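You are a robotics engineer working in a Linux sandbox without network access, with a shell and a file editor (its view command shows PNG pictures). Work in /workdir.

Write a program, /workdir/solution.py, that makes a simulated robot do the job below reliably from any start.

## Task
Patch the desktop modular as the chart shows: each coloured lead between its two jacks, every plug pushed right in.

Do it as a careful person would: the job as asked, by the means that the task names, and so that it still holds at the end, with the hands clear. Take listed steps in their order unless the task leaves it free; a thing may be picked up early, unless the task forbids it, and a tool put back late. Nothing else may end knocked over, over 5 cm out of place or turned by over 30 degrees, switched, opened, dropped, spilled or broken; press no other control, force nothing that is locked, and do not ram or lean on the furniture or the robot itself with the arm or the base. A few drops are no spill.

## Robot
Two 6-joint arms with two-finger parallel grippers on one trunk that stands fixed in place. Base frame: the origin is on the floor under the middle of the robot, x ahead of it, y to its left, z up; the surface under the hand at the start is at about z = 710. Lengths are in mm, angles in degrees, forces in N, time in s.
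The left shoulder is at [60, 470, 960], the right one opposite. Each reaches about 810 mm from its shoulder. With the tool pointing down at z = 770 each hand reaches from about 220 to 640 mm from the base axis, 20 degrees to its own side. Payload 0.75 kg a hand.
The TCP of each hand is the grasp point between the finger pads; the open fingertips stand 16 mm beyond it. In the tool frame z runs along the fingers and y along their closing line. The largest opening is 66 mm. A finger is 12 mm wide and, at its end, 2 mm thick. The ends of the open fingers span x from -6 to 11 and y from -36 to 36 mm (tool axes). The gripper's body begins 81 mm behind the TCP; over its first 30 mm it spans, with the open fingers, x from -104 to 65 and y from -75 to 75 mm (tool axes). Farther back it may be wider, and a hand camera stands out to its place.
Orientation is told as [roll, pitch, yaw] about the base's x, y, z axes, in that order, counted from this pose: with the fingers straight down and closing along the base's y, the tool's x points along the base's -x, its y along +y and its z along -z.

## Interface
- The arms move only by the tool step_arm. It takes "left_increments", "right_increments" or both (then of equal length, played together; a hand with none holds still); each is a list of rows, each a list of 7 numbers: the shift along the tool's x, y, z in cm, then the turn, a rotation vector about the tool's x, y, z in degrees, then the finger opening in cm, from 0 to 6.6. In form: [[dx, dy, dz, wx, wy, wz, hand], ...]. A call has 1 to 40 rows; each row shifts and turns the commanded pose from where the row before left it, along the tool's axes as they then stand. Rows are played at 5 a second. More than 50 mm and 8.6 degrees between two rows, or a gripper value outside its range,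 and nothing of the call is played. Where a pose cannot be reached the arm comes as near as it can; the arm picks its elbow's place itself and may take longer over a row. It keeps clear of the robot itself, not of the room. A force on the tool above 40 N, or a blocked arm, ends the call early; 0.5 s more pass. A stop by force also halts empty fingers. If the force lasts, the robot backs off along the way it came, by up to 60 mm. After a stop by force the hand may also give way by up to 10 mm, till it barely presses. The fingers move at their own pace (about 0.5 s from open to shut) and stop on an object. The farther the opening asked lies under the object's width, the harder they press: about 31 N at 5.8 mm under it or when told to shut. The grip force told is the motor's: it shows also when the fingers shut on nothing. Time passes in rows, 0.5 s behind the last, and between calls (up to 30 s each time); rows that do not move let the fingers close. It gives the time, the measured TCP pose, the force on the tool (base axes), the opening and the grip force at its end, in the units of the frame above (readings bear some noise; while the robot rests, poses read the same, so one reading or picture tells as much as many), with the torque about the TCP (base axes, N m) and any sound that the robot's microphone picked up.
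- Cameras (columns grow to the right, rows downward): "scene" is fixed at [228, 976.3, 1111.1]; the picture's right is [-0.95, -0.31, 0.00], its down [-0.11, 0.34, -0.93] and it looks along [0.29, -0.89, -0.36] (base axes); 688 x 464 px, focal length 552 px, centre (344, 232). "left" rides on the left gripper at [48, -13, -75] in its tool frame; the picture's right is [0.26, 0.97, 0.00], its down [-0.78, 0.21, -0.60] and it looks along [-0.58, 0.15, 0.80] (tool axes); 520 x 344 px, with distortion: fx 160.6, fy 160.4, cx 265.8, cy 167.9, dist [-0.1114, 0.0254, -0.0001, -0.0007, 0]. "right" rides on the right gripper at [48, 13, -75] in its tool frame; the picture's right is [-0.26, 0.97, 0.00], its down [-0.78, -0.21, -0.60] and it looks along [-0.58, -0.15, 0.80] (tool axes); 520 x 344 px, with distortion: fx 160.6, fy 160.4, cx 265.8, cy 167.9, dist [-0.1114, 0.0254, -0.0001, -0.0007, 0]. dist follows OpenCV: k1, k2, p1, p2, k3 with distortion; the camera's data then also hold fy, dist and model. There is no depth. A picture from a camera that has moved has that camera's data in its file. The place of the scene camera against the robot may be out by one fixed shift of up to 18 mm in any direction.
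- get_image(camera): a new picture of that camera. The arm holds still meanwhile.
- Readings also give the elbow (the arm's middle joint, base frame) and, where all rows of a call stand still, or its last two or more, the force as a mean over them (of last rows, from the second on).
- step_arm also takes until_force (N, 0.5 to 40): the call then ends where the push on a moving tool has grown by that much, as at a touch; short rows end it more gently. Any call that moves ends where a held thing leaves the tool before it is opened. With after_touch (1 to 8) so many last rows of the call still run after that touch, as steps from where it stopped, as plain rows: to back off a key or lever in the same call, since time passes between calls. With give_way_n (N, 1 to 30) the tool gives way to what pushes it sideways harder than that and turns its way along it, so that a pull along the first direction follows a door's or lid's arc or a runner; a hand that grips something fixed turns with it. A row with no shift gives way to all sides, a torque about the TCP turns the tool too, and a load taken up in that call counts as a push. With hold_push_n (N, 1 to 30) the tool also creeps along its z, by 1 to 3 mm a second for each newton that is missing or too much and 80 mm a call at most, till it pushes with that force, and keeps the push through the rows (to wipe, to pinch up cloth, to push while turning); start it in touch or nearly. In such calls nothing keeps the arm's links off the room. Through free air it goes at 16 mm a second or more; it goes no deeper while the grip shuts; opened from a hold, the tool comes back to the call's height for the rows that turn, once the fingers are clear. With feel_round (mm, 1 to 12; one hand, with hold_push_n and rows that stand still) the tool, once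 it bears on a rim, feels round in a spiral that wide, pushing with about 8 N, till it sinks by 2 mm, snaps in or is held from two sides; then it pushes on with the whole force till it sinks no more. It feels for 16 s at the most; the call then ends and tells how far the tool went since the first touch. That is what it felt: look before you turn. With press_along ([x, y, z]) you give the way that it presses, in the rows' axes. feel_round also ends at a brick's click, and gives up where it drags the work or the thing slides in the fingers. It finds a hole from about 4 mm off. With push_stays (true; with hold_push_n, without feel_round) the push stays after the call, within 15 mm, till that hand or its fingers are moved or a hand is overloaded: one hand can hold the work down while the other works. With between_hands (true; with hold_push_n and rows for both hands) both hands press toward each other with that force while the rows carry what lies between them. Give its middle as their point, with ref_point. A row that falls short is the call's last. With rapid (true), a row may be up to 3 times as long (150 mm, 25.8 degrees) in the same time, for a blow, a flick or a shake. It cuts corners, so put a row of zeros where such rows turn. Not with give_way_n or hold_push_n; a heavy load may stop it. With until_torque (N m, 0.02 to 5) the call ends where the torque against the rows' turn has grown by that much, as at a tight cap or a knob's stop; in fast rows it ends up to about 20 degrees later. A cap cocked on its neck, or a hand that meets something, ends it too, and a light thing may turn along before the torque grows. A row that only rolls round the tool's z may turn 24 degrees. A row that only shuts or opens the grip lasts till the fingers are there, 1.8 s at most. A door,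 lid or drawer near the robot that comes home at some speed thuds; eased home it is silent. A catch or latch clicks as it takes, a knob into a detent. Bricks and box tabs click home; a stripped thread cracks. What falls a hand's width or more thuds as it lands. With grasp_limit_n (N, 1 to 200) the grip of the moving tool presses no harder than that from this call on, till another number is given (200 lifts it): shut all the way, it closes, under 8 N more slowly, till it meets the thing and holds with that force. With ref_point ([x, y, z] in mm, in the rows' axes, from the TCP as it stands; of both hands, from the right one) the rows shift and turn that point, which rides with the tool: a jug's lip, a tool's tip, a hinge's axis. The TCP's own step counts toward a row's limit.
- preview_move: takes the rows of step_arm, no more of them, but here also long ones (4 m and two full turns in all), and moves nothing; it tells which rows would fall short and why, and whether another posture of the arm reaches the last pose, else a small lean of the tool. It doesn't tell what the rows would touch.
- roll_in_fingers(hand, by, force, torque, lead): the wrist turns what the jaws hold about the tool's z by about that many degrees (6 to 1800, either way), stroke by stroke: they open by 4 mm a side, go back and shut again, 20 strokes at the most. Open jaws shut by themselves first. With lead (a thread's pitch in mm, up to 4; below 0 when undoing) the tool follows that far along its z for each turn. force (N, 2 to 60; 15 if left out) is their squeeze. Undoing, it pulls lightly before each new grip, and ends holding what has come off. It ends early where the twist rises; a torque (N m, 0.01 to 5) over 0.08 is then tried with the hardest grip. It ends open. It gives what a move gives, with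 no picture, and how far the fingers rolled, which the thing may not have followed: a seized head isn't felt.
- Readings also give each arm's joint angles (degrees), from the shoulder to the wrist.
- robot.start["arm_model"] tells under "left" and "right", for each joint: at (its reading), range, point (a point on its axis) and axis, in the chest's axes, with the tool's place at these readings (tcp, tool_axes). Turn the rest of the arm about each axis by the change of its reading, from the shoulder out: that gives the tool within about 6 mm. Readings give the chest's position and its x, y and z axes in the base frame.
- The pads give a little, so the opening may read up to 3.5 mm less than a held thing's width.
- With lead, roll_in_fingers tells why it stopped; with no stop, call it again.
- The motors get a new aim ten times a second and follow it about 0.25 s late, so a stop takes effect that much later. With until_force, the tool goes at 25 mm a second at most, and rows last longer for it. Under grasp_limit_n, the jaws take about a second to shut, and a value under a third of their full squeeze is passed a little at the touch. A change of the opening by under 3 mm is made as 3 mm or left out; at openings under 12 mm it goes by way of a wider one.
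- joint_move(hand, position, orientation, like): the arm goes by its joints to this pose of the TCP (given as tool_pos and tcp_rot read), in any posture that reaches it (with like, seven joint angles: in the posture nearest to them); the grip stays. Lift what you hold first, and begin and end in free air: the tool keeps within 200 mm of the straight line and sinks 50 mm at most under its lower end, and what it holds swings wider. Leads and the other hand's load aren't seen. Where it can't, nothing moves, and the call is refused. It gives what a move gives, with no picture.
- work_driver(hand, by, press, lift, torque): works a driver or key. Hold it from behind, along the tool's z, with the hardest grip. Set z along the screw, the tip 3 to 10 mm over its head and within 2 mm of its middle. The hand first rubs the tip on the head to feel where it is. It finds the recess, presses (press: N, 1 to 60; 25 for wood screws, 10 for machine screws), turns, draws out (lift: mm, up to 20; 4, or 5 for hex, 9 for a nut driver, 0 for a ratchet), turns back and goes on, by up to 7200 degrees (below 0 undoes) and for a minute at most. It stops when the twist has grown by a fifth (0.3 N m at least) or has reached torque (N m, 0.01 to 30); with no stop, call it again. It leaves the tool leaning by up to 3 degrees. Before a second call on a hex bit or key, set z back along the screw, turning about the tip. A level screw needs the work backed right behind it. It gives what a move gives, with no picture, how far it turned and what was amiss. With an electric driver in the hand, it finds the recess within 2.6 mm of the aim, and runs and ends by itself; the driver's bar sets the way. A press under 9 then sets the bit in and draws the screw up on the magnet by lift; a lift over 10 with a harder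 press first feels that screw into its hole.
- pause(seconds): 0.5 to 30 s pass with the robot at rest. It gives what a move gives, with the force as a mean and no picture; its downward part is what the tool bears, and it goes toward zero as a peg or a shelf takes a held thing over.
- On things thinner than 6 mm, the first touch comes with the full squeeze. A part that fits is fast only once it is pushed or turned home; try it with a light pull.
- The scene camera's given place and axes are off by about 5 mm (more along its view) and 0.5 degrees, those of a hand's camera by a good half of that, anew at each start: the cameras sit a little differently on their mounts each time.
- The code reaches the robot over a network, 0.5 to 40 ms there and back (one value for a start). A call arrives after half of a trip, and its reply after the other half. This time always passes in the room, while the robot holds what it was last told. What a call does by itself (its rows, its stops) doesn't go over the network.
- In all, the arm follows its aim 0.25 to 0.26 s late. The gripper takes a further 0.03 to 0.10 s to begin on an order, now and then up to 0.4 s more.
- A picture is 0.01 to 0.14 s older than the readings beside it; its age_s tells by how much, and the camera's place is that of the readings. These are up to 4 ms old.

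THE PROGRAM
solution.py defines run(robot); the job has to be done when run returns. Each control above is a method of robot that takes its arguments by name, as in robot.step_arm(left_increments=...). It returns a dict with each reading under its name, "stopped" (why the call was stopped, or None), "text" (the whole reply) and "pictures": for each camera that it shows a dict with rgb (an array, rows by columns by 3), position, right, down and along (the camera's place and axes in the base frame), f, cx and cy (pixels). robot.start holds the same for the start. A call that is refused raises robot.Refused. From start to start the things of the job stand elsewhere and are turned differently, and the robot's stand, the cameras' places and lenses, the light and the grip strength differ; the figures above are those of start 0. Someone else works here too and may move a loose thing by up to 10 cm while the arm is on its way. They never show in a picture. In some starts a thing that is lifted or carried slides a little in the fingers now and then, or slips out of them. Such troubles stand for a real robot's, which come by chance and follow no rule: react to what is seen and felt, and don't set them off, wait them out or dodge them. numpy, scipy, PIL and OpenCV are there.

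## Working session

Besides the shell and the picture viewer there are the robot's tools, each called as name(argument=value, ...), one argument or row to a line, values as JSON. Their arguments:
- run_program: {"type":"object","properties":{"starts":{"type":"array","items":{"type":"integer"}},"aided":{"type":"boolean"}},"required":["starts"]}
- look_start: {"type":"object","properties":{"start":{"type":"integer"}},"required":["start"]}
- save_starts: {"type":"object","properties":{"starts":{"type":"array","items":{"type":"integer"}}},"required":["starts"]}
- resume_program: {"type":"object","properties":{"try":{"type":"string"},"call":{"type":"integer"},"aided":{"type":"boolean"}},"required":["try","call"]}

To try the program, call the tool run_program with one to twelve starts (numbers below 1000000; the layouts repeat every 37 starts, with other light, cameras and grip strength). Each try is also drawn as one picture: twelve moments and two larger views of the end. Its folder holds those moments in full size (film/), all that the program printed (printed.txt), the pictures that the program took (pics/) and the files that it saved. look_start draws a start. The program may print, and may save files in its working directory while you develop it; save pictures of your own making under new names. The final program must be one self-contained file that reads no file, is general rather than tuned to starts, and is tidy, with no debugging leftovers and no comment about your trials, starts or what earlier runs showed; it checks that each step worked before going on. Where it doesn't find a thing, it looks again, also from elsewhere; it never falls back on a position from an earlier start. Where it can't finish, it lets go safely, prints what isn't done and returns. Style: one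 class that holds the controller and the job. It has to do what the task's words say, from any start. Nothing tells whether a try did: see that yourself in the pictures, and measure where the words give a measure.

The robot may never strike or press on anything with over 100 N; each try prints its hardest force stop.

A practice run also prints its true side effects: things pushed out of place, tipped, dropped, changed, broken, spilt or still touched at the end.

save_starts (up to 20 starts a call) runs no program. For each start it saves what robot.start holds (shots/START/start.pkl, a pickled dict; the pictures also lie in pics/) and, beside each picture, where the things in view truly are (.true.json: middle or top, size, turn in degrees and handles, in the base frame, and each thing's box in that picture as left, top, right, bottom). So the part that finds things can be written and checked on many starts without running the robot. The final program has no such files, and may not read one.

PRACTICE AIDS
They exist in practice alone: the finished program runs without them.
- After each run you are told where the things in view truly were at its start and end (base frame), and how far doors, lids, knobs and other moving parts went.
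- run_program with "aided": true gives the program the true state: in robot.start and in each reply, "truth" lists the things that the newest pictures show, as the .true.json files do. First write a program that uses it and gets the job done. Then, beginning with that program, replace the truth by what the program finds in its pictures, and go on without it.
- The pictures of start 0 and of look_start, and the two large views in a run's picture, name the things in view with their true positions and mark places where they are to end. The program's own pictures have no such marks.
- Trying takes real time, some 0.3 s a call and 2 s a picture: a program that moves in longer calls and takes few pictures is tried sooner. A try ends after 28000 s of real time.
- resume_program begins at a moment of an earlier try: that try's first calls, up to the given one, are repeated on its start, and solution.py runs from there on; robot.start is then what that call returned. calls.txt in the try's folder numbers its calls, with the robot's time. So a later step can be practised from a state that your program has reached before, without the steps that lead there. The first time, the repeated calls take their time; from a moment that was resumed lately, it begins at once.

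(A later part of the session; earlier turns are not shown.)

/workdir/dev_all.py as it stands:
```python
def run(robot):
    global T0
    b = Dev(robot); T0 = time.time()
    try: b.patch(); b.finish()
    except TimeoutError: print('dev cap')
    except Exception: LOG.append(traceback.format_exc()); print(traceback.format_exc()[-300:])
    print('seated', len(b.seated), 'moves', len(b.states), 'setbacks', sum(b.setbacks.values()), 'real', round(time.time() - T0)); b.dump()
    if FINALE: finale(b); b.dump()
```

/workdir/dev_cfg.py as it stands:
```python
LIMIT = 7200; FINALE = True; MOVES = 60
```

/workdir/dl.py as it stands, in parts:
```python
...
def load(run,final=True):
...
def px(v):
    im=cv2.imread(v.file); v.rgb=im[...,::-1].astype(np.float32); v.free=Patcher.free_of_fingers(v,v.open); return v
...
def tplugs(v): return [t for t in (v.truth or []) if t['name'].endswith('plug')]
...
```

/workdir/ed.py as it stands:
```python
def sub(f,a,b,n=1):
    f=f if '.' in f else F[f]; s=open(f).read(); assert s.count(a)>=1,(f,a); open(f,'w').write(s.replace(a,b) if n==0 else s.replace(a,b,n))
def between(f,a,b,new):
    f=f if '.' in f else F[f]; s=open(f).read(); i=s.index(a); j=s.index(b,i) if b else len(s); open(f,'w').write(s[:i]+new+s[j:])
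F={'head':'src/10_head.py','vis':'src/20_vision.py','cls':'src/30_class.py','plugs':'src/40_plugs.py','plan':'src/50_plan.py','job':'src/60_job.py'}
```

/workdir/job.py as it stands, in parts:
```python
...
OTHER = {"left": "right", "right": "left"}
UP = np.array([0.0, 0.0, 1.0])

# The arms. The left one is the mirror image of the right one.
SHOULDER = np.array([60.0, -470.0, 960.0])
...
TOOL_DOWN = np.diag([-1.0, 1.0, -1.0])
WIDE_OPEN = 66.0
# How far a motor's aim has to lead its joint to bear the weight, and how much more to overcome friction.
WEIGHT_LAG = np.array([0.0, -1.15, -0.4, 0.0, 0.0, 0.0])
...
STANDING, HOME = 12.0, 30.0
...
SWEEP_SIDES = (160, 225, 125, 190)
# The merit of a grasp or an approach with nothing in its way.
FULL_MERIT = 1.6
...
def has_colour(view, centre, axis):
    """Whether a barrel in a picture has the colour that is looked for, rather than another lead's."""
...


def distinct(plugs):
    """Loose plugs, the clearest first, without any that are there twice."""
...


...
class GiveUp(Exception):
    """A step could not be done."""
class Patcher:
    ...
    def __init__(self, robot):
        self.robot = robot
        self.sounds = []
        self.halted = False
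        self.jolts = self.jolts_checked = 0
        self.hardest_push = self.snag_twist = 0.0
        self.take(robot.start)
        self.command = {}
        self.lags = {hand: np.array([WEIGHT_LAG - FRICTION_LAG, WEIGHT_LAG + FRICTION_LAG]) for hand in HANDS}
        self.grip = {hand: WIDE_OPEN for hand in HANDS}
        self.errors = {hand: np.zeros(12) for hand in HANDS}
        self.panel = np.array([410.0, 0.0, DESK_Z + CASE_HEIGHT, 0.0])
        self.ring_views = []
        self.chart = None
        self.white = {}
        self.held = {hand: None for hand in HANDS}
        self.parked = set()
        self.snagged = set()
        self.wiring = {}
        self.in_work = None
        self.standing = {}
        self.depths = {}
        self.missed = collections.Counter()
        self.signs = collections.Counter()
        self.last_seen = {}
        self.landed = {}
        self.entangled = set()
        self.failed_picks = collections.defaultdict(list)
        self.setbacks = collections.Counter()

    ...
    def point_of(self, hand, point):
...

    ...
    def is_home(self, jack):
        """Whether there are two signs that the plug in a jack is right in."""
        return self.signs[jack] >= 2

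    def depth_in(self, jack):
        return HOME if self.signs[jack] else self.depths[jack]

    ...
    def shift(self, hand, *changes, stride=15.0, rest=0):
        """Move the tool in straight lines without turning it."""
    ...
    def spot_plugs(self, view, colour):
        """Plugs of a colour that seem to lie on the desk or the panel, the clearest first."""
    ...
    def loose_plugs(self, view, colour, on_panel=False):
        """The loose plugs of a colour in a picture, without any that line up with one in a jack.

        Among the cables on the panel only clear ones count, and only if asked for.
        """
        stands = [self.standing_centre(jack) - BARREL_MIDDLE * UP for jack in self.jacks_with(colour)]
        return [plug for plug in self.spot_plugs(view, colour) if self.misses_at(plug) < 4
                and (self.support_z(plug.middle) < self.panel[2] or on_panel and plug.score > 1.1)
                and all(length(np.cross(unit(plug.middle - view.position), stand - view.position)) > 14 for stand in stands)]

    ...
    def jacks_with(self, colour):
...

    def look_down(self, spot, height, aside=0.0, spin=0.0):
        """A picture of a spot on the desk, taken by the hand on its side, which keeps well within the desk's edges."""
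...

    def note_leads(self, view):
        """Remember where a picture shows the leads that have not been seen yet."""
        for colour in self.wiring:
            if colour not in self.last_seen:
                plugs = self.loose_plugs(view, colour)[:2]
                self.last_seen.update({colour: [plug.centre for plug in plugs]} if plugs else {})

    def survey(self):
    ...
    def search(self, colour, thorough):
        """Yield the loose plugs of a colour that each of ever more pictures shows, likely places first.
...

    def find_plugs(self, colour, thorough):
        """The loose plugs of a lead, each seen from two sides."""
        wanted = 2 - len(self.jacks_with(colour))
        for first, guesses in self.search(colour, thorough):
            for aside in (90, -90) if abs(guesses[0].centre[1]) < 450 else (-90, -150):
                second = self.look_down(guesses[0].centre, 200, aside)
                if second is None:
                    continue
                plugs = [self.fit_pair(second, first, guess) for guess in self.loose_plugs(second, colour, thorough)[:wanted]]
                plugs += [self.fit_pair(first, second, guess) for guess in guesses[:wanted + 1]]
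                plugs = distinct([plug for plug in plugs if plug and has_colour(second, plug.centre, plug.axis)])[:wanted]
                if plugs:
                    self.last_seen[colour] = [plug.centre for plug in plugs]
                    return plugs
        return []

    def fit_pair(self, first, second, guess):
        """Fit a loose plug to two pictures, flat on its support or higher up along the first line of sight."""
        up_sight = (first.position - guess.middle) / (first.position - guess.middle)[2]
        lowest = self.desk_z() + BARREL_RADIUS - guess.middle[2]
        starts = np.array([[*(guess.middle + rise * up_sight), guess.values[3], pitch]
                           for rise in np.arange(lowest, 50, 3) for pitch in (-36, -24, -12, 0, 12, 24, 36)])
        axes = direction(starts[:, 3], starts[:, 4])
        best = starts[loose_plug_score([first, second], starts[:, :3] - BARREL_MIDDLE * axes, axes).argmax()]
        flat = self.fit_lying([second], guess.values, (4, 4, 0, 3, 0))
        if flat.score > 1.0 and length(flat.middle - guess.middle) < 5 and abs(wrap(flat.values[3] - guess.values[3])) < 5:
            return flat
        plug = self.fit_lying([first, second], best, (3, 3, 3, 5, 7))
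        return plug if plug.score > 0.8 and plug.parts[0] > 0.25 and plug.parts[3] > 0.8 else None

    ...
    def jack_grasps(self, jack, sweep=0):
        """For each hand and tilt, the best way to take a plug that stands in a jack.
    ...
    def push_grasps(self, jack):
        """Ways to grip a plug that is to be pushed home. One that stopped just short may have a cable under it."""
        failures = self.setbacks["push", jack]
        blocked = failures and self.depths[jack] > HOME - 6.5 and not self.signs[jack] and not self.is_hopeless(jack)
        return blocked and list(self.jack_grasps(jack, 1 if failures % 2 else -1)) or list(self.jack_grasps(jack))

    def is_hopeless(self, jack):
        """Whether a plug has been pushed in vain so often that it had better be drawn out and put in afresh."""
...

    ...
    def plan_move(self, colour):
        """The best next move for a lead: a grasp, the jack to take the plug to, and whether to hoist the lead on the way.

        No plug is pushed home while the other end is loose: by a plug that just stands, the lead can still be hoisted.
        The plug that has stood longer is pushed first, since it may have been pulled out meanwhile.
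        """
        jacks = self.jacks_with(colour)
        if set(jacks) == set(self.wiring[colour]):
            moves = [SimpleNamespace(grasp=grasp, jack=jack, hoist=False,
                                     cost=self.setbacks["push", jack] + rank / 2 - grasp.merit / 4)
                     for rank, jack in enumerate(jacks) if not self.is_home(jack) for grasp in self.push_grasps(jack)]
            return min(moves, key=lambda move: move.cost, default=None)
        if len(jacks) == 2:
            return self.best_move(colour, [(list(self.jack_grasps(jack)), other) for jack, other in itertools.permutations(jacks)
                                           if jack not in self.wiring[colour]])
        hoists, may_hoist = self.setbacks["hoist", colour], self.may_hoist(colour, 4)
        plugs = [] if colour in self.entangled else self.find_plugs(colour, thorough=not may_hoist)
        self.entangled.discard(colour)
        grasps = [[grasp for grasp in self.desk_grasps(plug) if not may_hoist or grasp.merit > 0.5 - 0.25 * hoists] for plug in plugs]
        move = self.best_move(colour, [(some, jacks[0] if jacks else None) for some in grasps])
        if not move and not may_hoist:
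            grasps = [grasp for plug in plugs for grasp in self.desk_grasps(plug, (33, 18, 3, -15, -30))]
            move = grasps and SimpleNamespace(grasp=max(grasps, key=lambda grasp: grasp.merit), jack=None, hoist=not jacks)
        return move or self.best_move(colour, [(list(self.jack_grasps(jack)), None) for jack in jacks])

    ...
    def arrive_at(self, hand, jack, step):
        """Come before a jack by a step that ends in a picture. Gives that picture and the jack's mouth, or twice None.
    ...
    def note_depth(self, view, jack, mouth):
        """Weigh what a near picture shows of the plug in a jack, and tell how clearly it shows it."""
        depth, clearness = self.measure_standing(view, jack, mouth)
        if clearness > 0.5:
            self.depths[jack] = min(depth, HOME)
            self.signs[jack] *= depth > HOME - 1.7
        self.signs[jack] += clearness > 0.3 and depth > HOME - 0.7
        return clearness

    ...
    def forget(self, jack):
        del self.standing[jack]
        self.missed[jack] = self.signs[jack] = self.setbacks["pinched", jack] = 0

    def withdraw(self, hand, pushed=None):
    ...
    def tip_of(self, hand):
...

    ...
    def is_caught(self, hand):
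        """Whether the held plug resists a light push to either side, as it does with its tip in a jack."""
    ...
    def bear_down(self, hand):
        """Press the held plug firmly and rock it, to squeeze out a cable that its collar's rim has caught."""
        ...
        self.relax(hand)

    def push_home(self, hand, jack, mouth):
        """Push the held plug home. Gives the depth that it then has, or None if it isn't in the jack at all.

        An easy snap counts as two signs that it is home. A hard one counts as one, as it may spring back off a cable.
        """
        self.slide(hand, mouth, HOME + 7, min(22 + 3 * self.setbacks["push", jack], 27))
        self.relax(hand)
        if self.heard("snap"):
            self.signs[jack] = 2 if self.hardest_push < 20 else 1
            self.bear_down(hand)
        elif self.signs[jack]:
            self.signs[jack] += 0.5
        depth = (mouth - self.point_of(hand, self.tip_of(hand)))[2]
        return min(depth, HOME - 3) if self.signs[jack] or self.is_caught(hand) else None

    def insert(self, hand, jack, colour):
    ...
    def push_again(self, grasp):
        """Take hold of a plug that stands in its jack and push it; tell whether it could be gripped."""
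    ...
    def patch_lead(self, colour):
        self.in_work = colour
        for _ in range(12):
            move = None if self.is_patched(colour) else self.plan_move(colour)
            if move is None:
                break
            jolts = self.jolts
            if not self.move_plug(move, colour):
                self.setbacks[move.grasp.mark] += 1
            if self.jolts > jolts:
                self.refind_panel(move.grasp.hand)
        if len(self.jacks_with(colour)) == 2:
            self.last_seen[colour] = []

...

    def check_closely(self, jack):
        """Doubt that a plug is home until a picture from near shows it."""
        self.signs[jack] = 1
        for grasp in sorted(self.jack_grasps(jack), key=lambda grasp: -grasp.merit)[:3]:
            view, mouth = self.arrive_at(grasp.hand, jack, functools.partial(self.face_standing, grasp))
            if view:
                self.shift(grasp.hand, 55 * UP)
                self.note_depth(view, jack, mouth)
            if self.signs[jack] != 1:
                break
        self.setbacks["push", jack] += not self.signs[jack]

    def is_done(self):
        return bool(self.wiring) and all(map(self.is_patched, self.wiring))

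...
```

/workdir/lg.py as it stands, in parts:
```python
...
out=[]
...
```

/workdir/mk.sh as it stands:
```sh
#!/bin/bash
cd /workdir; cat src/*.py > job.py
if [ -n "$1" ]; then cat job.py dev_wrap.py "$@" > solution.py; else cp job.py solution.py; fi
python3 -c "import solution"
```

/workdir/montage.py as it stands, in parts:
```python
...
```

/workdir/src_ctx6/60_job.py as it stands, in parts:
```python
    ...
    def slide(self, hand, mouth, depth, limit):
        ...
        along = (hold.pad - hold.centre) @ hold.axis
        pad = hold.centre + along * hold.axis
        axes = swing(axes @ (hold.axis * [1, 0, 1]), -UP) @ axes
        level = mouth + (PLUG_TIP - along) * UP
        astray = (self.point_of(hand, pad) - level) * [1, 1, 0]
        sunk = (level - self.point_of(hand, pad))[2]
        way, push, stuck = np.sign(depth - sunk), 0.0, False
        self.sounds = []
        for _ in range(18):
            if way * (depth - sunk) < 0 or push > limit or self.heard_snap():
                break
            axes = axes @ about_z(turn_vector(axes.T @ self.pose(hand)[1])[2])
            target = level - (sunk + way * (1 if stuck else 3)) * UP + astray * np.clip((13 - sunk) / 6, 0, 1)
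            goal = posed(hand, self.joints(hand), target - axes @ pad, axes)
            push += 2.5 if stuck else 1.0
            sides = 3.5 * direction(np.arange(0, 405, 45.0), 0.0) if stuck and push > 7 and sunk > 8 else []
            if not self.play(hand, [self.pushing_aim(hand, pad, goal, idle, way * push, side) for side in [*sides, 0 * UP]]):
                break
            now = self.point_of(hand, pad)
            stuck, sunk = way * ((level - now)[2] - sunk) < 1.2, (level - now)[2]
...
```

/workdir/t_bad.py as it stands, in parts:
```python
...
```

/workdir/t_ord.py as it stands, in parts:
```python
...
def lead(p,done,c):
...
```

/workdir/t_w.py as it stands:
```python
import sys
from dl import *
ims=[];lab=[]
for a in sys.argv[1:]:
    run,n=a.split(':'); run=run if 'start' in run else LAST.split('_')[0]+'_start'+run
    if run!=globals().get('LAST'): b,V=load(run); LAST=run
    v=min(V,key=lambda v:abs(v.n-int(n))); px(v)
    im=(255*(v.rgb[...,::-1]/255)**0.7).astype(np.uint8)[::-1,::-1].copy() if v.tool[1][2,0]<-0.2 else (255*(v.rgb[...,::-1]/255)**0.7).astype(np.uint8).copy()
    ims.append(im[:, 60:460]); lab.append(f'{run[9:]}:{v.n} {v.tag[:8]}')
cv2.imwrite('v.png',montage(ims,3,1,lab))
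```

```bash
cd /workdir && cat > e14c.py <<'E'
from ed import *
sub('cls','''        self.signs = collections.Counter()
''','''        self.signs = collections.Counter()
        self.snapped = set()
''')
sub('cls','''        """Whether there are two signs that the plug in a jack is right in."""
        return self.signs[jack] >= 2
''','''        """Whether the plug in a jack has snapped in easily, or there are two other signs that it is right in."""
        return jack in self.snapped or self.signs[jack] >= 2
''')
sub('cls','''return HOME if self.signs[jack] else self.depths[jack]''','''return HOME if jack in self.snapped else self.depths[jack]''')
sub('job','''        self.signs[jack] += clearness > 0.3 and depth > HOME - 0.7
''','''        self.signs[jack] += np.clip(depth - HOME + 0.5, 0, 1) * (clearness > 0.3)
''')
sub('job','''        del self.standing[jack]
''','''        del self.standing[jack]
        self.snapped.discard(jack)
''')
sub('job','''        An easy snap counts as two signs that it is home. A hard one counts as one, as it may spring back off a cable.
''','''        A hard snap is only one sign that it is home, as it may spring back off a cable. Each further push adds a little.
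''')
sub('job','''            self.signs[jack] = 2 if self.hardest_push < 20 else 1
            self.bear_down(hand)
        elif self.signs[jack]:
            self.signs[jack] += 0.5
        depth = (mouth - self.point_of(hand, self.tip_of(hand)))[2]
        return min(depth, HOME - 3) if self.signs[jack] or self.is_caught(hand) else None
''','''            self.signs[jack] = 1
            if self.hardest_push < 20:
                self.snapped.add(jack)
            self.bear_down(hand)
        elif self.signs[jack]:
            self.signs[jack] += 0.35
        if self.signs[jack] or jack in self.snapped:
            return HOME
        depth = (mouth - self.point_of(hand, self.tip_of(hand)))[2]
        return min(depth, HOME - 3) if self.is_caught(hand) else None
''')
between('job','    def check_closely(','    def is_done(','''    def check_closely(self, jack):
        """Look at a plug from near. If no picture bears out that it is home, take hold of it and push it."""
        grasps = sorted(self.jack_grasps(jack), key=lambda grasp: -grasp.merit)
        for grasp in grasps[:2]:
            view, mouth = self.arrive_at(grasp.hand, jack, functools.partial(self.face_standing, grasp))
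            if view:
                self.shift(grasp.hand, 55 * UP)
                if self.note_depth(view, jack, mouth) > 0.5 and self.depths[jack] > HOME - 2.7:
                    return
        for grasp in grasps[:4]:
            if not self.is_home(jack) or self.push_again(grasp):
                return

''')
sub('plan','''self.depths[jack] > HOME - 6.5 and not self.signs[jack] and not self.is_hopeless(jack)''','''self.depths[jack] > HOME - 6.5 and not self.is_hopeless(jack)''')
sub('plan','''        jacks = self.jacks_with(colour)
        if set(jacks) == set(self.wiring[colour]):
''','''        jacks = self.jacks_with(colour)
        if any(self.standing.get(jack, colour) != colour for jack in self.wiring[colour]):
            return None
        if set(jacks) == set(self.wiring[colour]):
''')
sub('job','''        for _ in range(12):
            move = None''','''        for _ in range(18):
            if self.reading["time_s"] > TIME_LIMIT:
                raise GiveUp("the job takes too long")
            move = None''')
sub('head','''WIDE_OPEN = 66.0
''','''WIDE_OPEN = 66.0
''')
sub('head','''UP = np.array([0.0, 0.0, 1.0])
''','''UP = np.array([0.0, 0.0, 1.0])
TIME_LIMIT = 6000.0
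''')
E
python3 e14c.py; ./mk.sh dev_cfg.py dev_all.py; python3 t_bad.py 036_start185 187 188 192 195 198 201 202 208 221 | cut -c1-330 | grep -v "CABLE take_looseFAIL" | sed 's/refind\[[-0-9,]*\]T/RF/g'; grep -c "shows_cable_at  -> True" runs/036*/log.txt | tr '\n' ' ' | sed 's/runs.036_start//g;s/.log.txt//g'
```

```text
== 036_start185 P[401,63,745,-2] 
65 yel: R-15 [614,-224 y-177] m-2.6>NoneHOIST width2.9 take_looseFAIL 
85 yel: R-15 [615,-217 y-171 r-10] m-3.4>NoneHOIST width2.9 take_looseFAIL 
531 blu: L46 02 m1.5>22 M17@0.9/16 width13.7 gripFAIL take_standingFAIL 
747 gre: L36 50 m1.1>02 M18@0.9/17 pull10:-16 take_standingFAIL 
858 ora: NO MOVE 
944 pur: R33 [450,-286 y-47] m1.2>42 C34,0 T0,-0,-0,-0,-0,-0,-0,-0 enterFAIL C27,-1 inspect_hold T-2 M18@0.6/14 seen push29:9SNAP M30@0.9/30 =42 
1109 ora: L25 [482,379 y56] m0.8>41 C25,0 hoverFAIL enterFAIL C24,0 inspect_hold hoverFAIL enterFAIL C23,0 inspect_hold LAY[552,387,716] 
== 036_start187 P[398,-62,743,3] 
108 yel: L33 [524,283 y47] m0.9>10 C37,14 C34,13 inspect_hold LAY[451,293,716] 
190 yel: L36 01 m1.6>01 M11@0.7/12 push27~23 W M27@0.5/25 
218 yel: L62 01 m0.7>01 M26@0.8/25 T5 STOP:nd): the held thing left the tool; the commanded pose i SWEEP+-0[-3.4 -2.4 27.9] push33~26 W M25@0.7/26 RF 
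260 yel: L46 01 m0.6>01 M27@0.8/26 SWEEP-160[-17.3 -1.8 26.1] width14.5 push31~7SNAP M30@0.1/30 
325 red: R36 50 m1.6>50HOIST M13@0.9 pull-1:-1 C32,-1 hoist[562,-395] T-3 W =50 
369 red: R36 50 m1.5>50HOIST M12@0.8 pull0:-2 C36,-1 hoist[562,-395] RF T-4 W =50 
487 red: R36 50 m1.5>12 M12@0.8 pull1~-8 T1,1,1,1,1,0,0,0 enterFAIL C22,1 inspect_hold T-0,-0,-3 M5@0.0 unseen W =12 
587 red: L36 12 m1.6>12 M21@0.8 OOR push22~10 W M22@0.8 
1153 gre: R36 51 m1.6>51HOIST M14@0.8/14 pull1:-2 C37,0 hoist[501,-385] T-4 W =51 
== 036_start188 P[462,-7,745,4] 
109 yel: L36 01 m1.6>01HOIST M18@0.9/17 pull-1:-1 C34,-1 hoist[500,336] T-0,-0,0,0,0,0,-1 W =01 
478 blu: L36 02 m1.6>02HOIST M15@0.9/15 pull2:-2 C36,-1 hoist[500,336] T-2,-3 W =02 
529 blu: L36 02 m1.5>02HOIST M17@0.7/17 pull-2:-6 C36,-1 hoist[500,336] T-0,-1,-1,-0,-0,-0,-0,-0 enterFAIL C38,6 inspect_hold T-5 enterFAIL C41,6 inspect_hold T-5 clear_mouth T-4 enterFAIL C39,4 inspect_hold T-5 clear_mouth T-4 WFALSEASTRAY enterFAIL C25,-2 inspect_hold LAY[424,329,728] 
718 blu: L45 [529,295 y6] m1.1>31 C44,8 C44,8 inspect_hold LAY[502,336,721] 
747 blu: L33 [507,335 y42] m1.2>31 C25,0 C26,-0 inspect_hold T-0 guideFAIL(1,-4,4) enterFAIL C26,-0 inspect_hold T-0,-0,-2 W =31 
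822 blu: L36 00 m1.4>22 M14@0.6/16 pull1~-9 T1,0,0,0,1,0,0,0 enterFAIL C26,-0 inspect_hold T-3 M20@0.3/15 unseen W =22 
== 036_start192 P[483,66,742,-2] 
536 ora: L40 [619,436 y54] m1.3>02HOIST C41,-0 C41,-2 hoist[511,386] T2,3,3,2,2,2,2,2 enterFAIL C31,-3 inspect_hold RF T-0,-3 enterFAIL C26,-2 inspect_hold T1,0,-4 W =41 
670 ora: R36 41 m1.6>50HOIST M17@0.9/16 pull-17~-16 C33,-1 hoist[502,-295] T-5 W =50 
775 ora: R36 50 m1.5>50 M19@0.7/18 push31:24 W M30@0.4/26 
917 gre: L36 52 m1.4>02 M16@0.8/16 pull-21~-16 C34,-2 inspect_hold OOR T1 clear_mouth T1,0,0,0,0,-0,-0,-1 enterFAIL C20,-2 inspect_hold T-4 clear_mouth T-1,-2 M14@0.2/12 unseen W =02 
1047 gre: R46 40 m1.3>40 M14@0.9/13 push27~22 W M26@0.7/25 FORCE FORCE SNAG[480,-64,808] strain14 FORCE SNAG[476,-64,806] RF 
1120 gre: R54 40 m0.1>40 M25@0.7/25 T1 SWEEP+-10[-2.8 1.8 21.4] push31:26 W M26@0.4/26 
1168 gre: R62 40 m0.2>40 M27@0.8/26 SWEEP--150[-13.7 -4.8 30.4] strain13 strain14 push30~9SNAP M32@0.5/30 
== 036_start195 P[405,57,742,-6] 
827 gre: L36 51 m1.4>02HOIST M16@0.8/15 pull-19~-15 C32,0 hoist[497,387] T-4 W =02 
== 036_start198 P[361,-1,744,1] 
146 yel: L36 01 m1.6>01HOIST M15@0.9/14 pull2:-5 C36,-3 hoist[424,352] T-1,1,1,0,-0,-0,-0,-0 enterFAIL C20,-4 inspect_hold T1,-2 W =01 
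408 red: R46 50 m1.5>12 M15@0.9 pull-0~-9 T-0,-0,-1,-1,-0,-1,-1,-1 enterFAIL C38,-1 inspect_hold T-4 M15@0.3 unseen W =12 
589 blu: L54 02 m1.6>02HOIST M17@0.7/16 pull-2:-1 C52,-2 hoist[424,352] T-1,-3 W =02 
639 blu: L54 02 m1.5>02HOIST M18@0.8/17 pull-1:-1 C52,-1 hoist[424,352] T-2 W =02 
882 ora: R36 00 m-0.6>50HOIST M15@0.9/14 strain15 strain20 guideFAIL(-9,1,-7) gripFAIL take_standingFAIL 
== 036_start201 P[402,3,745,-2] 
219 red: R36 50 m1.6>50HOIST M13@0.8 pull1:-4 C34,-1 hoist[492,-339] T-1,-4 W =50 
822 gre: R36 51 m1.6>51HOIST M15@0.8/14 pull2:-1 C36,-1 hoist[492,-339] T-2 W =51 
990 gre: L36 02 m1.4>02 M19@0.9/20 push28:20 W M27@0.6/27 
1018 gre: L46 02 m0.6>02 M27@0.8/27 strain14 strain13 strain19 guideFAIL(-4,2,-6) SWEEP+-10[-19.5 -2.  28.1] push34~23SNAP M30@0.5/30 
== 036_start202 P[452,-45,743,0] 
182 red: R45 [678,-350 y-11] m1.2>50HOIST C47,-1 heard thud C46,-0 hoist[466,-418] T-3 W =50 
407 blu: R36 02 m1.2>52HOIST M17@0.9/16 pull-15~-14 C30,-1 hoist[466,-418] T-2,-0,-5 W =52 
660 ora: R36 02 m0.9>50 M18@0.9/17 strain16 guideFAIL(-2,-4,-10) gripFAIL take_standingFAIL 
675 ora: R36 02 m0.8>50 M19@0.9/18 pull-7~-9 T-2 T-2,-3,-3,-3,-4 T-4 T-4 enterFAIL C21,-2 inspect_hold T-0,-2 M17@0.3/13 unseen W =50 
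BAD green (0, 2) [407.0, 112.0, 756.0] 1 
== 036_start208 P[372,-79,742,-1] 
388 blu: R54 00 m0.4>52HOIST M15@0.8/16 pull2:-20 FORCE strain12 strain20 SNAG[427,91,811] travelFAIL hoist[625,49] SNAG T1,1,1,1,1,-1 W =00 FORCE SNAG[432,56,858] FORCE SNAG[416,54,835] strain18 SNAG[414,53,834] RF 
957 gre: R36 40 m1.3>40 M17@0.8/16 push27:24 W M26@0.7/26 
1006 gre: R54 40 m0.1>40 strain13 M26@0.8/26 T2 SWEEP+-0[-3.4 -3.4 23.1] push29~24 W M26@0.7/27 
1053 gre: R62 40 m0.5>40 M27@0.7/26 strain13 strain14 strain13 guideFAIL(6,-4,0) SWEEP-170[ 8.8 3.5 17.8] push31~9SNAP M30@0.5/30 
1302 gre: R62 40 m-0.8>40 M32@0.4/30 T2 SWEEP+-0[ 0.2 -2.1 19.6] push33:28 M.. inspect 
1373 blu: R54 22 m1.0>22 RF M31@0.7/30 T4 SWEEP+-20[-7.8 -2.2 22.4] push34:24 
== 036_start221 P[461,4,742,-5] 
406 blu: L45 [492,360 y3] m1.4>22 width6.2 take_looseFAIL 
712 gre: L36 02 m1.5>02 M18@0.8/19 width14.6 push31~21 W M28@0.7/26 
740 gre: L46 02 m0.6>02 M28@0.8/26 T2 SWEEP+-10[24.1 0.9 26.6] push31:8SNAP M30@0.7/30 
979 pur: R45 [576,-270 y1] m1.3>51HOIST FORCE width15.7 take_looseFAIL RF 
185:0 187:1 188:3 190:2 192:0 195:0 198:3 201:2 202:1 203:2 208:0 221:0 
```

```bash
cd /workdir && grep -n "survey\|find_plugs" runs/036_start185/log.txt | cut -c1-260 | head -8; python3 lg.py 036_start185 830 1260 | cut -c1-330; python3 - <<'E'
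from dl import *
b,V=load('036_start185')
print([(v.n,v.hand[0],v.tag[:6],v.position.round().tolist()) for v in V if 50<v.n<112])
print([(v.n,v.hand[0],v.tag[:6],v.position.round().tolist()) for v in V if 855<v.n<895])
E
```

```text
6:65  survey {'yellow': [[614.0, -223.0]], 'purple': [[565.0, -190.0], [571.0, -229.0]], 'blue': [[595.0, 473.0]], 'red': [[601.0, -389.0], [586.0, -425.0]]} -> None
9:74  find_plugs [([581, 308, 717], 91), ([597, 272, 717], 90)] -> (plug([ 614. -224.  717.] yaw 183 pitch -3 s 0.90))
15:95  find_plugs [([581, 308, 717], 91), ([597, 272, 717], 90)] -> (plug([ 615. -217.  717.] yaw 189 pitch -0 s 0.88))
22:142  find_plugs [([581, 308, 717], 91), ([597, 272, 717], 90)] -> (plug([597. 269. 717.] yaw 23 pitch 0 s 1.70))
38:186  find_plugs [([455, 377, 717], 89), ([402, 213, 766], 1)] -> (plug([457. 374. 717.] yaw 54 pitch 0 s 1.71))
69:268  find_plugs [] -> (plug([ 602. -390.  717.] yaw 337 pitch 0 s 1.76), plug([ 586. -426.  717.] yaw 337 pitch 0 s 1.71))
86:317  find_plugs [] -> (plug([ 445. -306.  717.] yaw 307 pitch 0 s 1.71))
138:442  find_plugs [([608, 512, 717], 90), ([592, 476, 717], 90)] -> (plug([594. 471. 717.] yaw 336 pitch 0 s 1.76), plug([611. 507. 717.] yaw 336 pitch 0 s 1.67))
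M30@0.5/30 
833 gre: L36 02 m1.5>02 M19@0.8/18 width13.0 push31:17SNAP M30@0.7/30 
858 ora: NO MOVE 
903 pur: R45 [565,-190 y12] m1.2>51HOIST C46,-0 C45,-0 hoist[495,-290] T-4 s7:1 s13:3 W =51 
944 pur: R33 [450,-286 y-47] m1.2>42 C34,0 T0,-0,-0,-0,-0,-0,-0,-0 enterFAIL C27,-1 inspect_hold T-2 s7:2 s16:6 M18@0.6/14 seen push29:9SNAP M30@0.9/30 =42 
1034 pur: R36 51 m1.5>51 M14@0.9/14 push29:10SNAP M30@0.8/30 
1054 ora: L25 [502,289,729 y101] m0.2>00HOIST C32,1 C32,0 inspect_hold C33,2 hoist[491,391] T-4 s10:4 s15:6 W =00 
1109 ora: L25 [482,379 y56] m0.8>41 C25,0 hoverFAIL enterFAIL C24,0 inspect_hold hoverFAIL enterFAIL C23,0 inspect_hold LAY[552,387,716] 
1142 ora: L45 [548,390 y25] m1.4>32 C49,2 T-3 s8:1 s20~11 W =32 
1184 ora: L46 00 m1.4>52 M15@0.9/14 pull3:-2 forget (0, 0) -> None T-3 s8:3 s19~8 W =52 
1221 ora: R46 52 m1.6>50 M20@0.8/18 pull3:-9 forget (5, 2) -> None C48,-2 inspect_hold T-2 s8:3 s17~9 M13@0.0/17 unseen s20~10 
TRUE OK 10 believed 12
[(53, 'l', 'survey', [493.0, 387.0, 989.0]), (56, 'r', 'survey', [609.0, -371.0, 992.0]), (59, 'l', 'survey', [611.0, 488.0, 989.0]), (62, 'r', 'survey', [398.0, -374.0, 994.0]), (65, 'l', 'survey', [403.0, 488.0, 990.0]), (68, 'r', 'find_p', [582.0, -222.0, 971.0]), (70, 'r', 'find_p', [588.0, -234.0, 970.0]), (72, 'r', 'find_p', [448.0, -243.0, 973.0]), (74, 'r', 'find_p', [581.0, -320.0, 912.0]), (76, 'r', 'take_l', [581.0, -211.0, 839.0]), (87, 'r', 'find_p', [583.0, -222.0, 973.0]), (89, 'r', 'find_p', [583.0, -309.0, 913.0]), (91, 'r', 'find_p', [555.0, -138.0, 921.0]), (93, 'r', 'find_p', [590.0, -234.0, 975.0]), (95, 'r', 'find_p', [583.0, -308.0, 914.0]), (97, 'r', 'take_l', [588.0, -216.0, 844.0]), (109, 'r', 'find_p', [582.0, -217.0, 977.0]), (111, 'r', 'find_p', [581.0, -309.0, 910.0])]
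[(857, 'l', '', [317.0, 296.0, 782.0]), (863, 'l', 'find_p', [593.0, 350.0, 966.0]), (865, 'l', 'find_p', [573.0, 539.0, 959.0]), (867, 'l', 'find_p', [452.0, 355.0, 967.0]), (869, 'l', 'find_p', [431.0, 539.0, 969.0]), (871, 'l', 'find_p', [311.0, 373.0, 970.0]), (873, 'l', 'find_p', [631.0, 441.0, 984.0]), (875, 'l', 'find_p', [530.0, 154.0, 967.0]), (877, 'l', 'find_p', [372.0, 157.0, 966.0]), (880, 'l', 'find_p', [281.0, 152.0, 969.0]), (886, 'r', 'find_p', [588.0, -230.0, 971.0]), (888, 'r', 'find_p', [565.0, -427.0, 972.0]), (890, 'r', 'find_p', [446.0, -243.0, 974.0]), (892, 'r', 'find_p', [427.0, -424.0, 976.0]), (894, 'r', 'find_p', [308.0, -268.0, 972.0])]
```

```bash
cd /workdir && python3 t_w.py 036_start185:53 185:59 185:74 185:863 185:873 185:867; python3 - <<'E'
from dl import *
b,V=load('036_start185'); print(b.white)
b.failed_picks=collections.defaultdict(list)
for n,c in((53,'yellow'),(53,'orange'),(59,'yellow'),(59,'orange'),(65,'yellow'),(863,'orange'),(873,'orange'),(867,'orange')):
    v=px([v for v in V if v.n==n][0]); print(n,c,[(p.centre.round().tolist(),round(p.score,2)) for p in b.spot_plugs(v,c)],v.wood,[(t['centre'],t['turn'] if 'turn' in t else '') for t in tplugs(v) if t['name'].startswith(c)])
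E
```

```text
{'left': array([ 0.07, -0.09], dtype=float32), 'right': array([ 0.01, -0.03], dtype=float32)}
53 yellow [([581.0, 304.0, 717.0], 1.39)] [ 0.22 -0.33] [([581.0, 308.0, 717.0], ''), ([597.0, 272.0, 717.0], '')]
53 orange [] [ 0.22 -0.33] [([674.0, 366.0, 717.0], ''), ([692.0, 330.0, 717.0], '')]
59 yellow [] [ 0.22 -0.33] [([581.0, 308.0, 717.0], ''), ([597.0, 272.0, 717.0], '')]
59 orange [] [ 0.22 -0.33] [([674.0, 366.0, 717.0], ''), ([692.0, 330.0, 717.0], '')]
65 yellow [] [ 0.23 -0.34] [([581.0, 308.0, 717.0], ''), ([597.0, 272.0, 717.0], '')]
863 orange [] [ 0.2  -0.32] [([462.0, 294.0, 728.0], ''), ([502.0, 291.0, 727.0], '')]
873 orange [] [ 0.21 -0.32] [([462.0, 294.0, 728.0], ''), ([502.0, 291.0, 727.0], '')]
867 orange [([458.0, 122.0, 751.0], 1.0), ([510.0, 226.0, 751.0], 0.96), ([510.0, 223.0, 751.0], 0.95), ([457.0, 189.0, 751.0], 0.94)] [ 0.22 -0.32] [([462.0, 294.0, 728.0], ''), ([502.0, 291.0, 727.0], '')]
```

View /workdir/v.png

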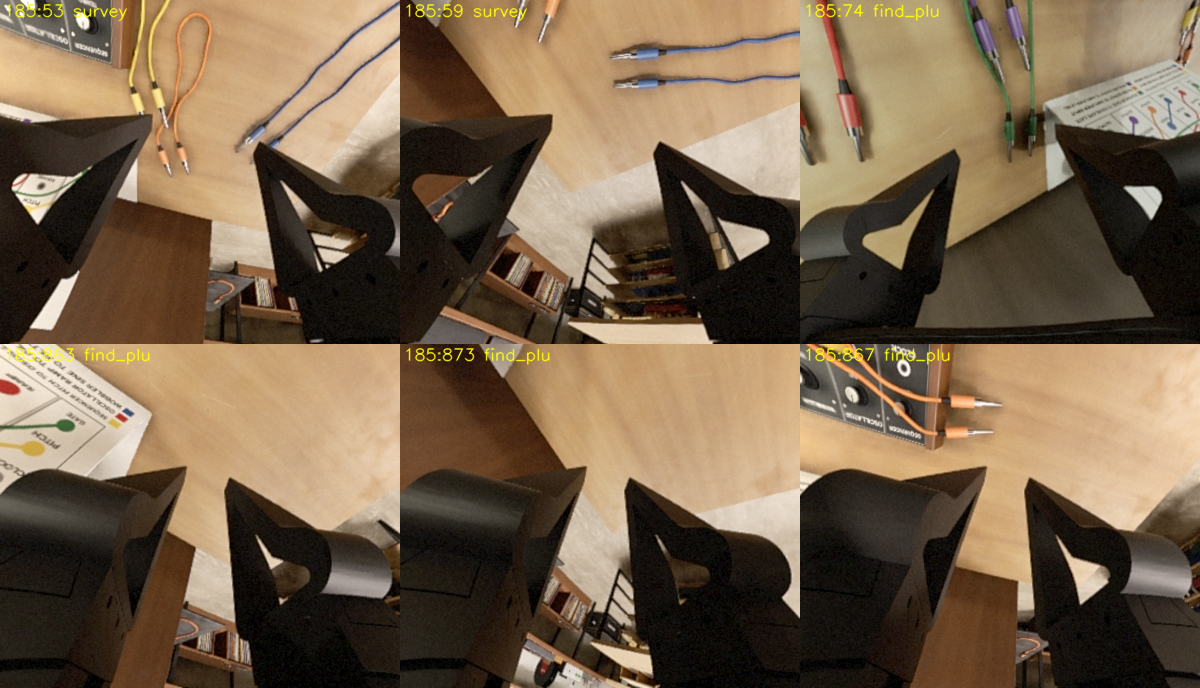

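```bash
cd /workdir && cat > t_sc.py <<'E'
import re,glob,numpy as np
T=[];F=[]
for f in sorted(glob.glob('runs/03[4-9]*/log.txt')):
    for m in re.finditer(r'(\d+)  find_plugs \[(.+)\] -> \(plug\(\[(.*?)\] yaw \S+ pitch \S+ s ([\d.]+)',open(f).read()):
        tr=np.array([[float(x) for x in t.split(',')] for t in re.findall(r'\(\[(.*?)\]',m[2])]); p=np.array(m[3].split(),float)
        d=np.linalg.norm(tr-p,axis=1).min(); (T if d<24 else F).append((float(m[4]),f[5:8]+f[14:17],int(m[1]),round(d)))
b=[0.8,0.9,1.0,1.1,1.2,1.3,1.5,3]
print(np.histogram([x[0] for x in T],b)[0],np.histogram([x[0] for x in F],b)[0]); print(F)
E
python3 t_sc.py
```

```text
[  2   2  10   4  15  61 440] [9 6 1 1 0 0 5]
[(1.17, '034115', 775, 29), (1.89, '034122', 1011, 57), (0.82, '034126', 1369, 72), (1.54, '034126', 1724, 205), (0.88, '035168', 178, 42), (0.99, '035168', 1363, 32), (1.8, '035173', 406, 37), (0.8, '035173', 804, 58), (1.84, '035176', 238, 205), (0.81, '035176', 736, 166), (0.89, '035176', 1288, 134), (0.88, '035178', 253, 122), (1.05, '035178', 259, 120), (0.86, '035178', 273, 155), (0.84, '035178', 279, 155), (0.92, '035178', 289, 168), (0.92, '035178', 305, 157), (0.9, '035178', 316, 157), (0.91, '035178', 329, 160), (1.9, '035178', 514, 190), (0.9, '036185', 74, 496), (0.88, '036185', 95, 489)]
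```

```bash
cd /workdir && cat > e14d.py <<'E'
from ed import *
between('plugs','    def find_plugs(','    def fit_pair(','''    def find_plugs(self, colour, thorough):
        """The loose plugs of a lead. A faint likeness serves only when a thorough search shows nothing better."""
        finds = []
        for first, guesses in self.search(colour, thorough):
            plugs = self.look_again(first, guesses, thorough)
            finds += [plugs] if plugs and (thorough or plugs[0].score > 1.0) else []
            if plugs and plugs[0].score > CLEAR_PLUG:
                break
        plugs = max(finds, key=lambda plugs: plugs[0].score, default=[])
        if plugs:
            self.last_seen[colour] = [plug.centre for plug in plugs]
        return plugs

    def look_again(self, first, guesses, on_panel):
        """The loose plugs of a picture, as a second one from aside bears them out."""
        colour, spot = first.colour, guesses[0].centre
        wanted = 2 - len(self.jacks_with(colour))
        for aside in (90, -90) if abs(spot[1]) < 450 else (-90, -150):
            second = self.look_down(spot, 200, aside)
            if second:
                plugs = [self.fit_pair(second, first, guess) for guess in self.loose_plugs(second, colour, on_panel)[:wanted]]
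                plugs += [self.fit_pair(first, second, guess) for guess in guesses[:wanted + 1]]
                plugs = distinct([plug for plug in plugs if plug and has_colour(second, plug.centre, plug.axis)])
                if plugs:
                    return plugs[:wanted]
        return []

''')
sub('plugs','or on_panel and plug.score > 1.1)','or on_panel and plug.score > CLEAR_PLUG)')
sub('plugs','''                plugs = self.loose_plugs(view, colour)[:2]
                self.last_seen.update({colour: [plug.centre for plug in plugs]} if plugs else {})
''','''                places = [plug.centre for plug in self.loose_plugs(view, colour) if plug.score > CLEAR_PLUG]
                self.last_seen.update({colour: places[:2]} if places else {})
''')
sub('vis','''# The merit of a grasp''','''# The score from which a loose plug in a picture is beyond doubt.
CLEAR_PLUG = 1.1
# The merit of a grasp''')
E
python3 e14d.py; ./mk.sh dev_cfg.py dev_all.py; python3 lg.py 035_start181 60 135 full | cut -c1-420; python3 t_w.py 035_start181:67 181:78 181:89 181:100 181:113 181:124
```

```text
61 yel: F[([580,175,717],90),([580,135,717],90)] L45 [584,179 y0] m1.4>01HOIST L[5.0,-3.6,9.6] take_looseFAIL 
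72 yel: F[([580,175,717],90),([580,135,717],90)] L40 [583,179 y0] m0.9>01HOIST L[4.0,-2.5,9.5] take_looseFAIL 
83 yel: F[([580,174,717],90),([580,135,717],90)] L33 [583,178 y0] m0.3>01HOIST L[3.7,-1.7,9.9] take_looseFAIL 
94 yel: F[([580,174,717],90),([580,135,717],90)] L45 [582,177 y0] m-0.1>01HOIST L[0.2,-5.9,6.1] take_looseFAIL 
107 yel: F[([580,174,717],90),([580,135,717],90)] L40 [584,138 y1 r-19] m-0.5>01HOIST FORCE L[1.6,0.5,10.5] take_looseFAIL 
119 yel: F[([580,174,717],90),([580,135,717],90)] L25 [585,139 y1 r-19] m-1.0>01HOIST L[1.5,0.3,2.6] L[0.2,-0.1,-0.1] C26,-1 
TRUE OK 10 believed 12
```

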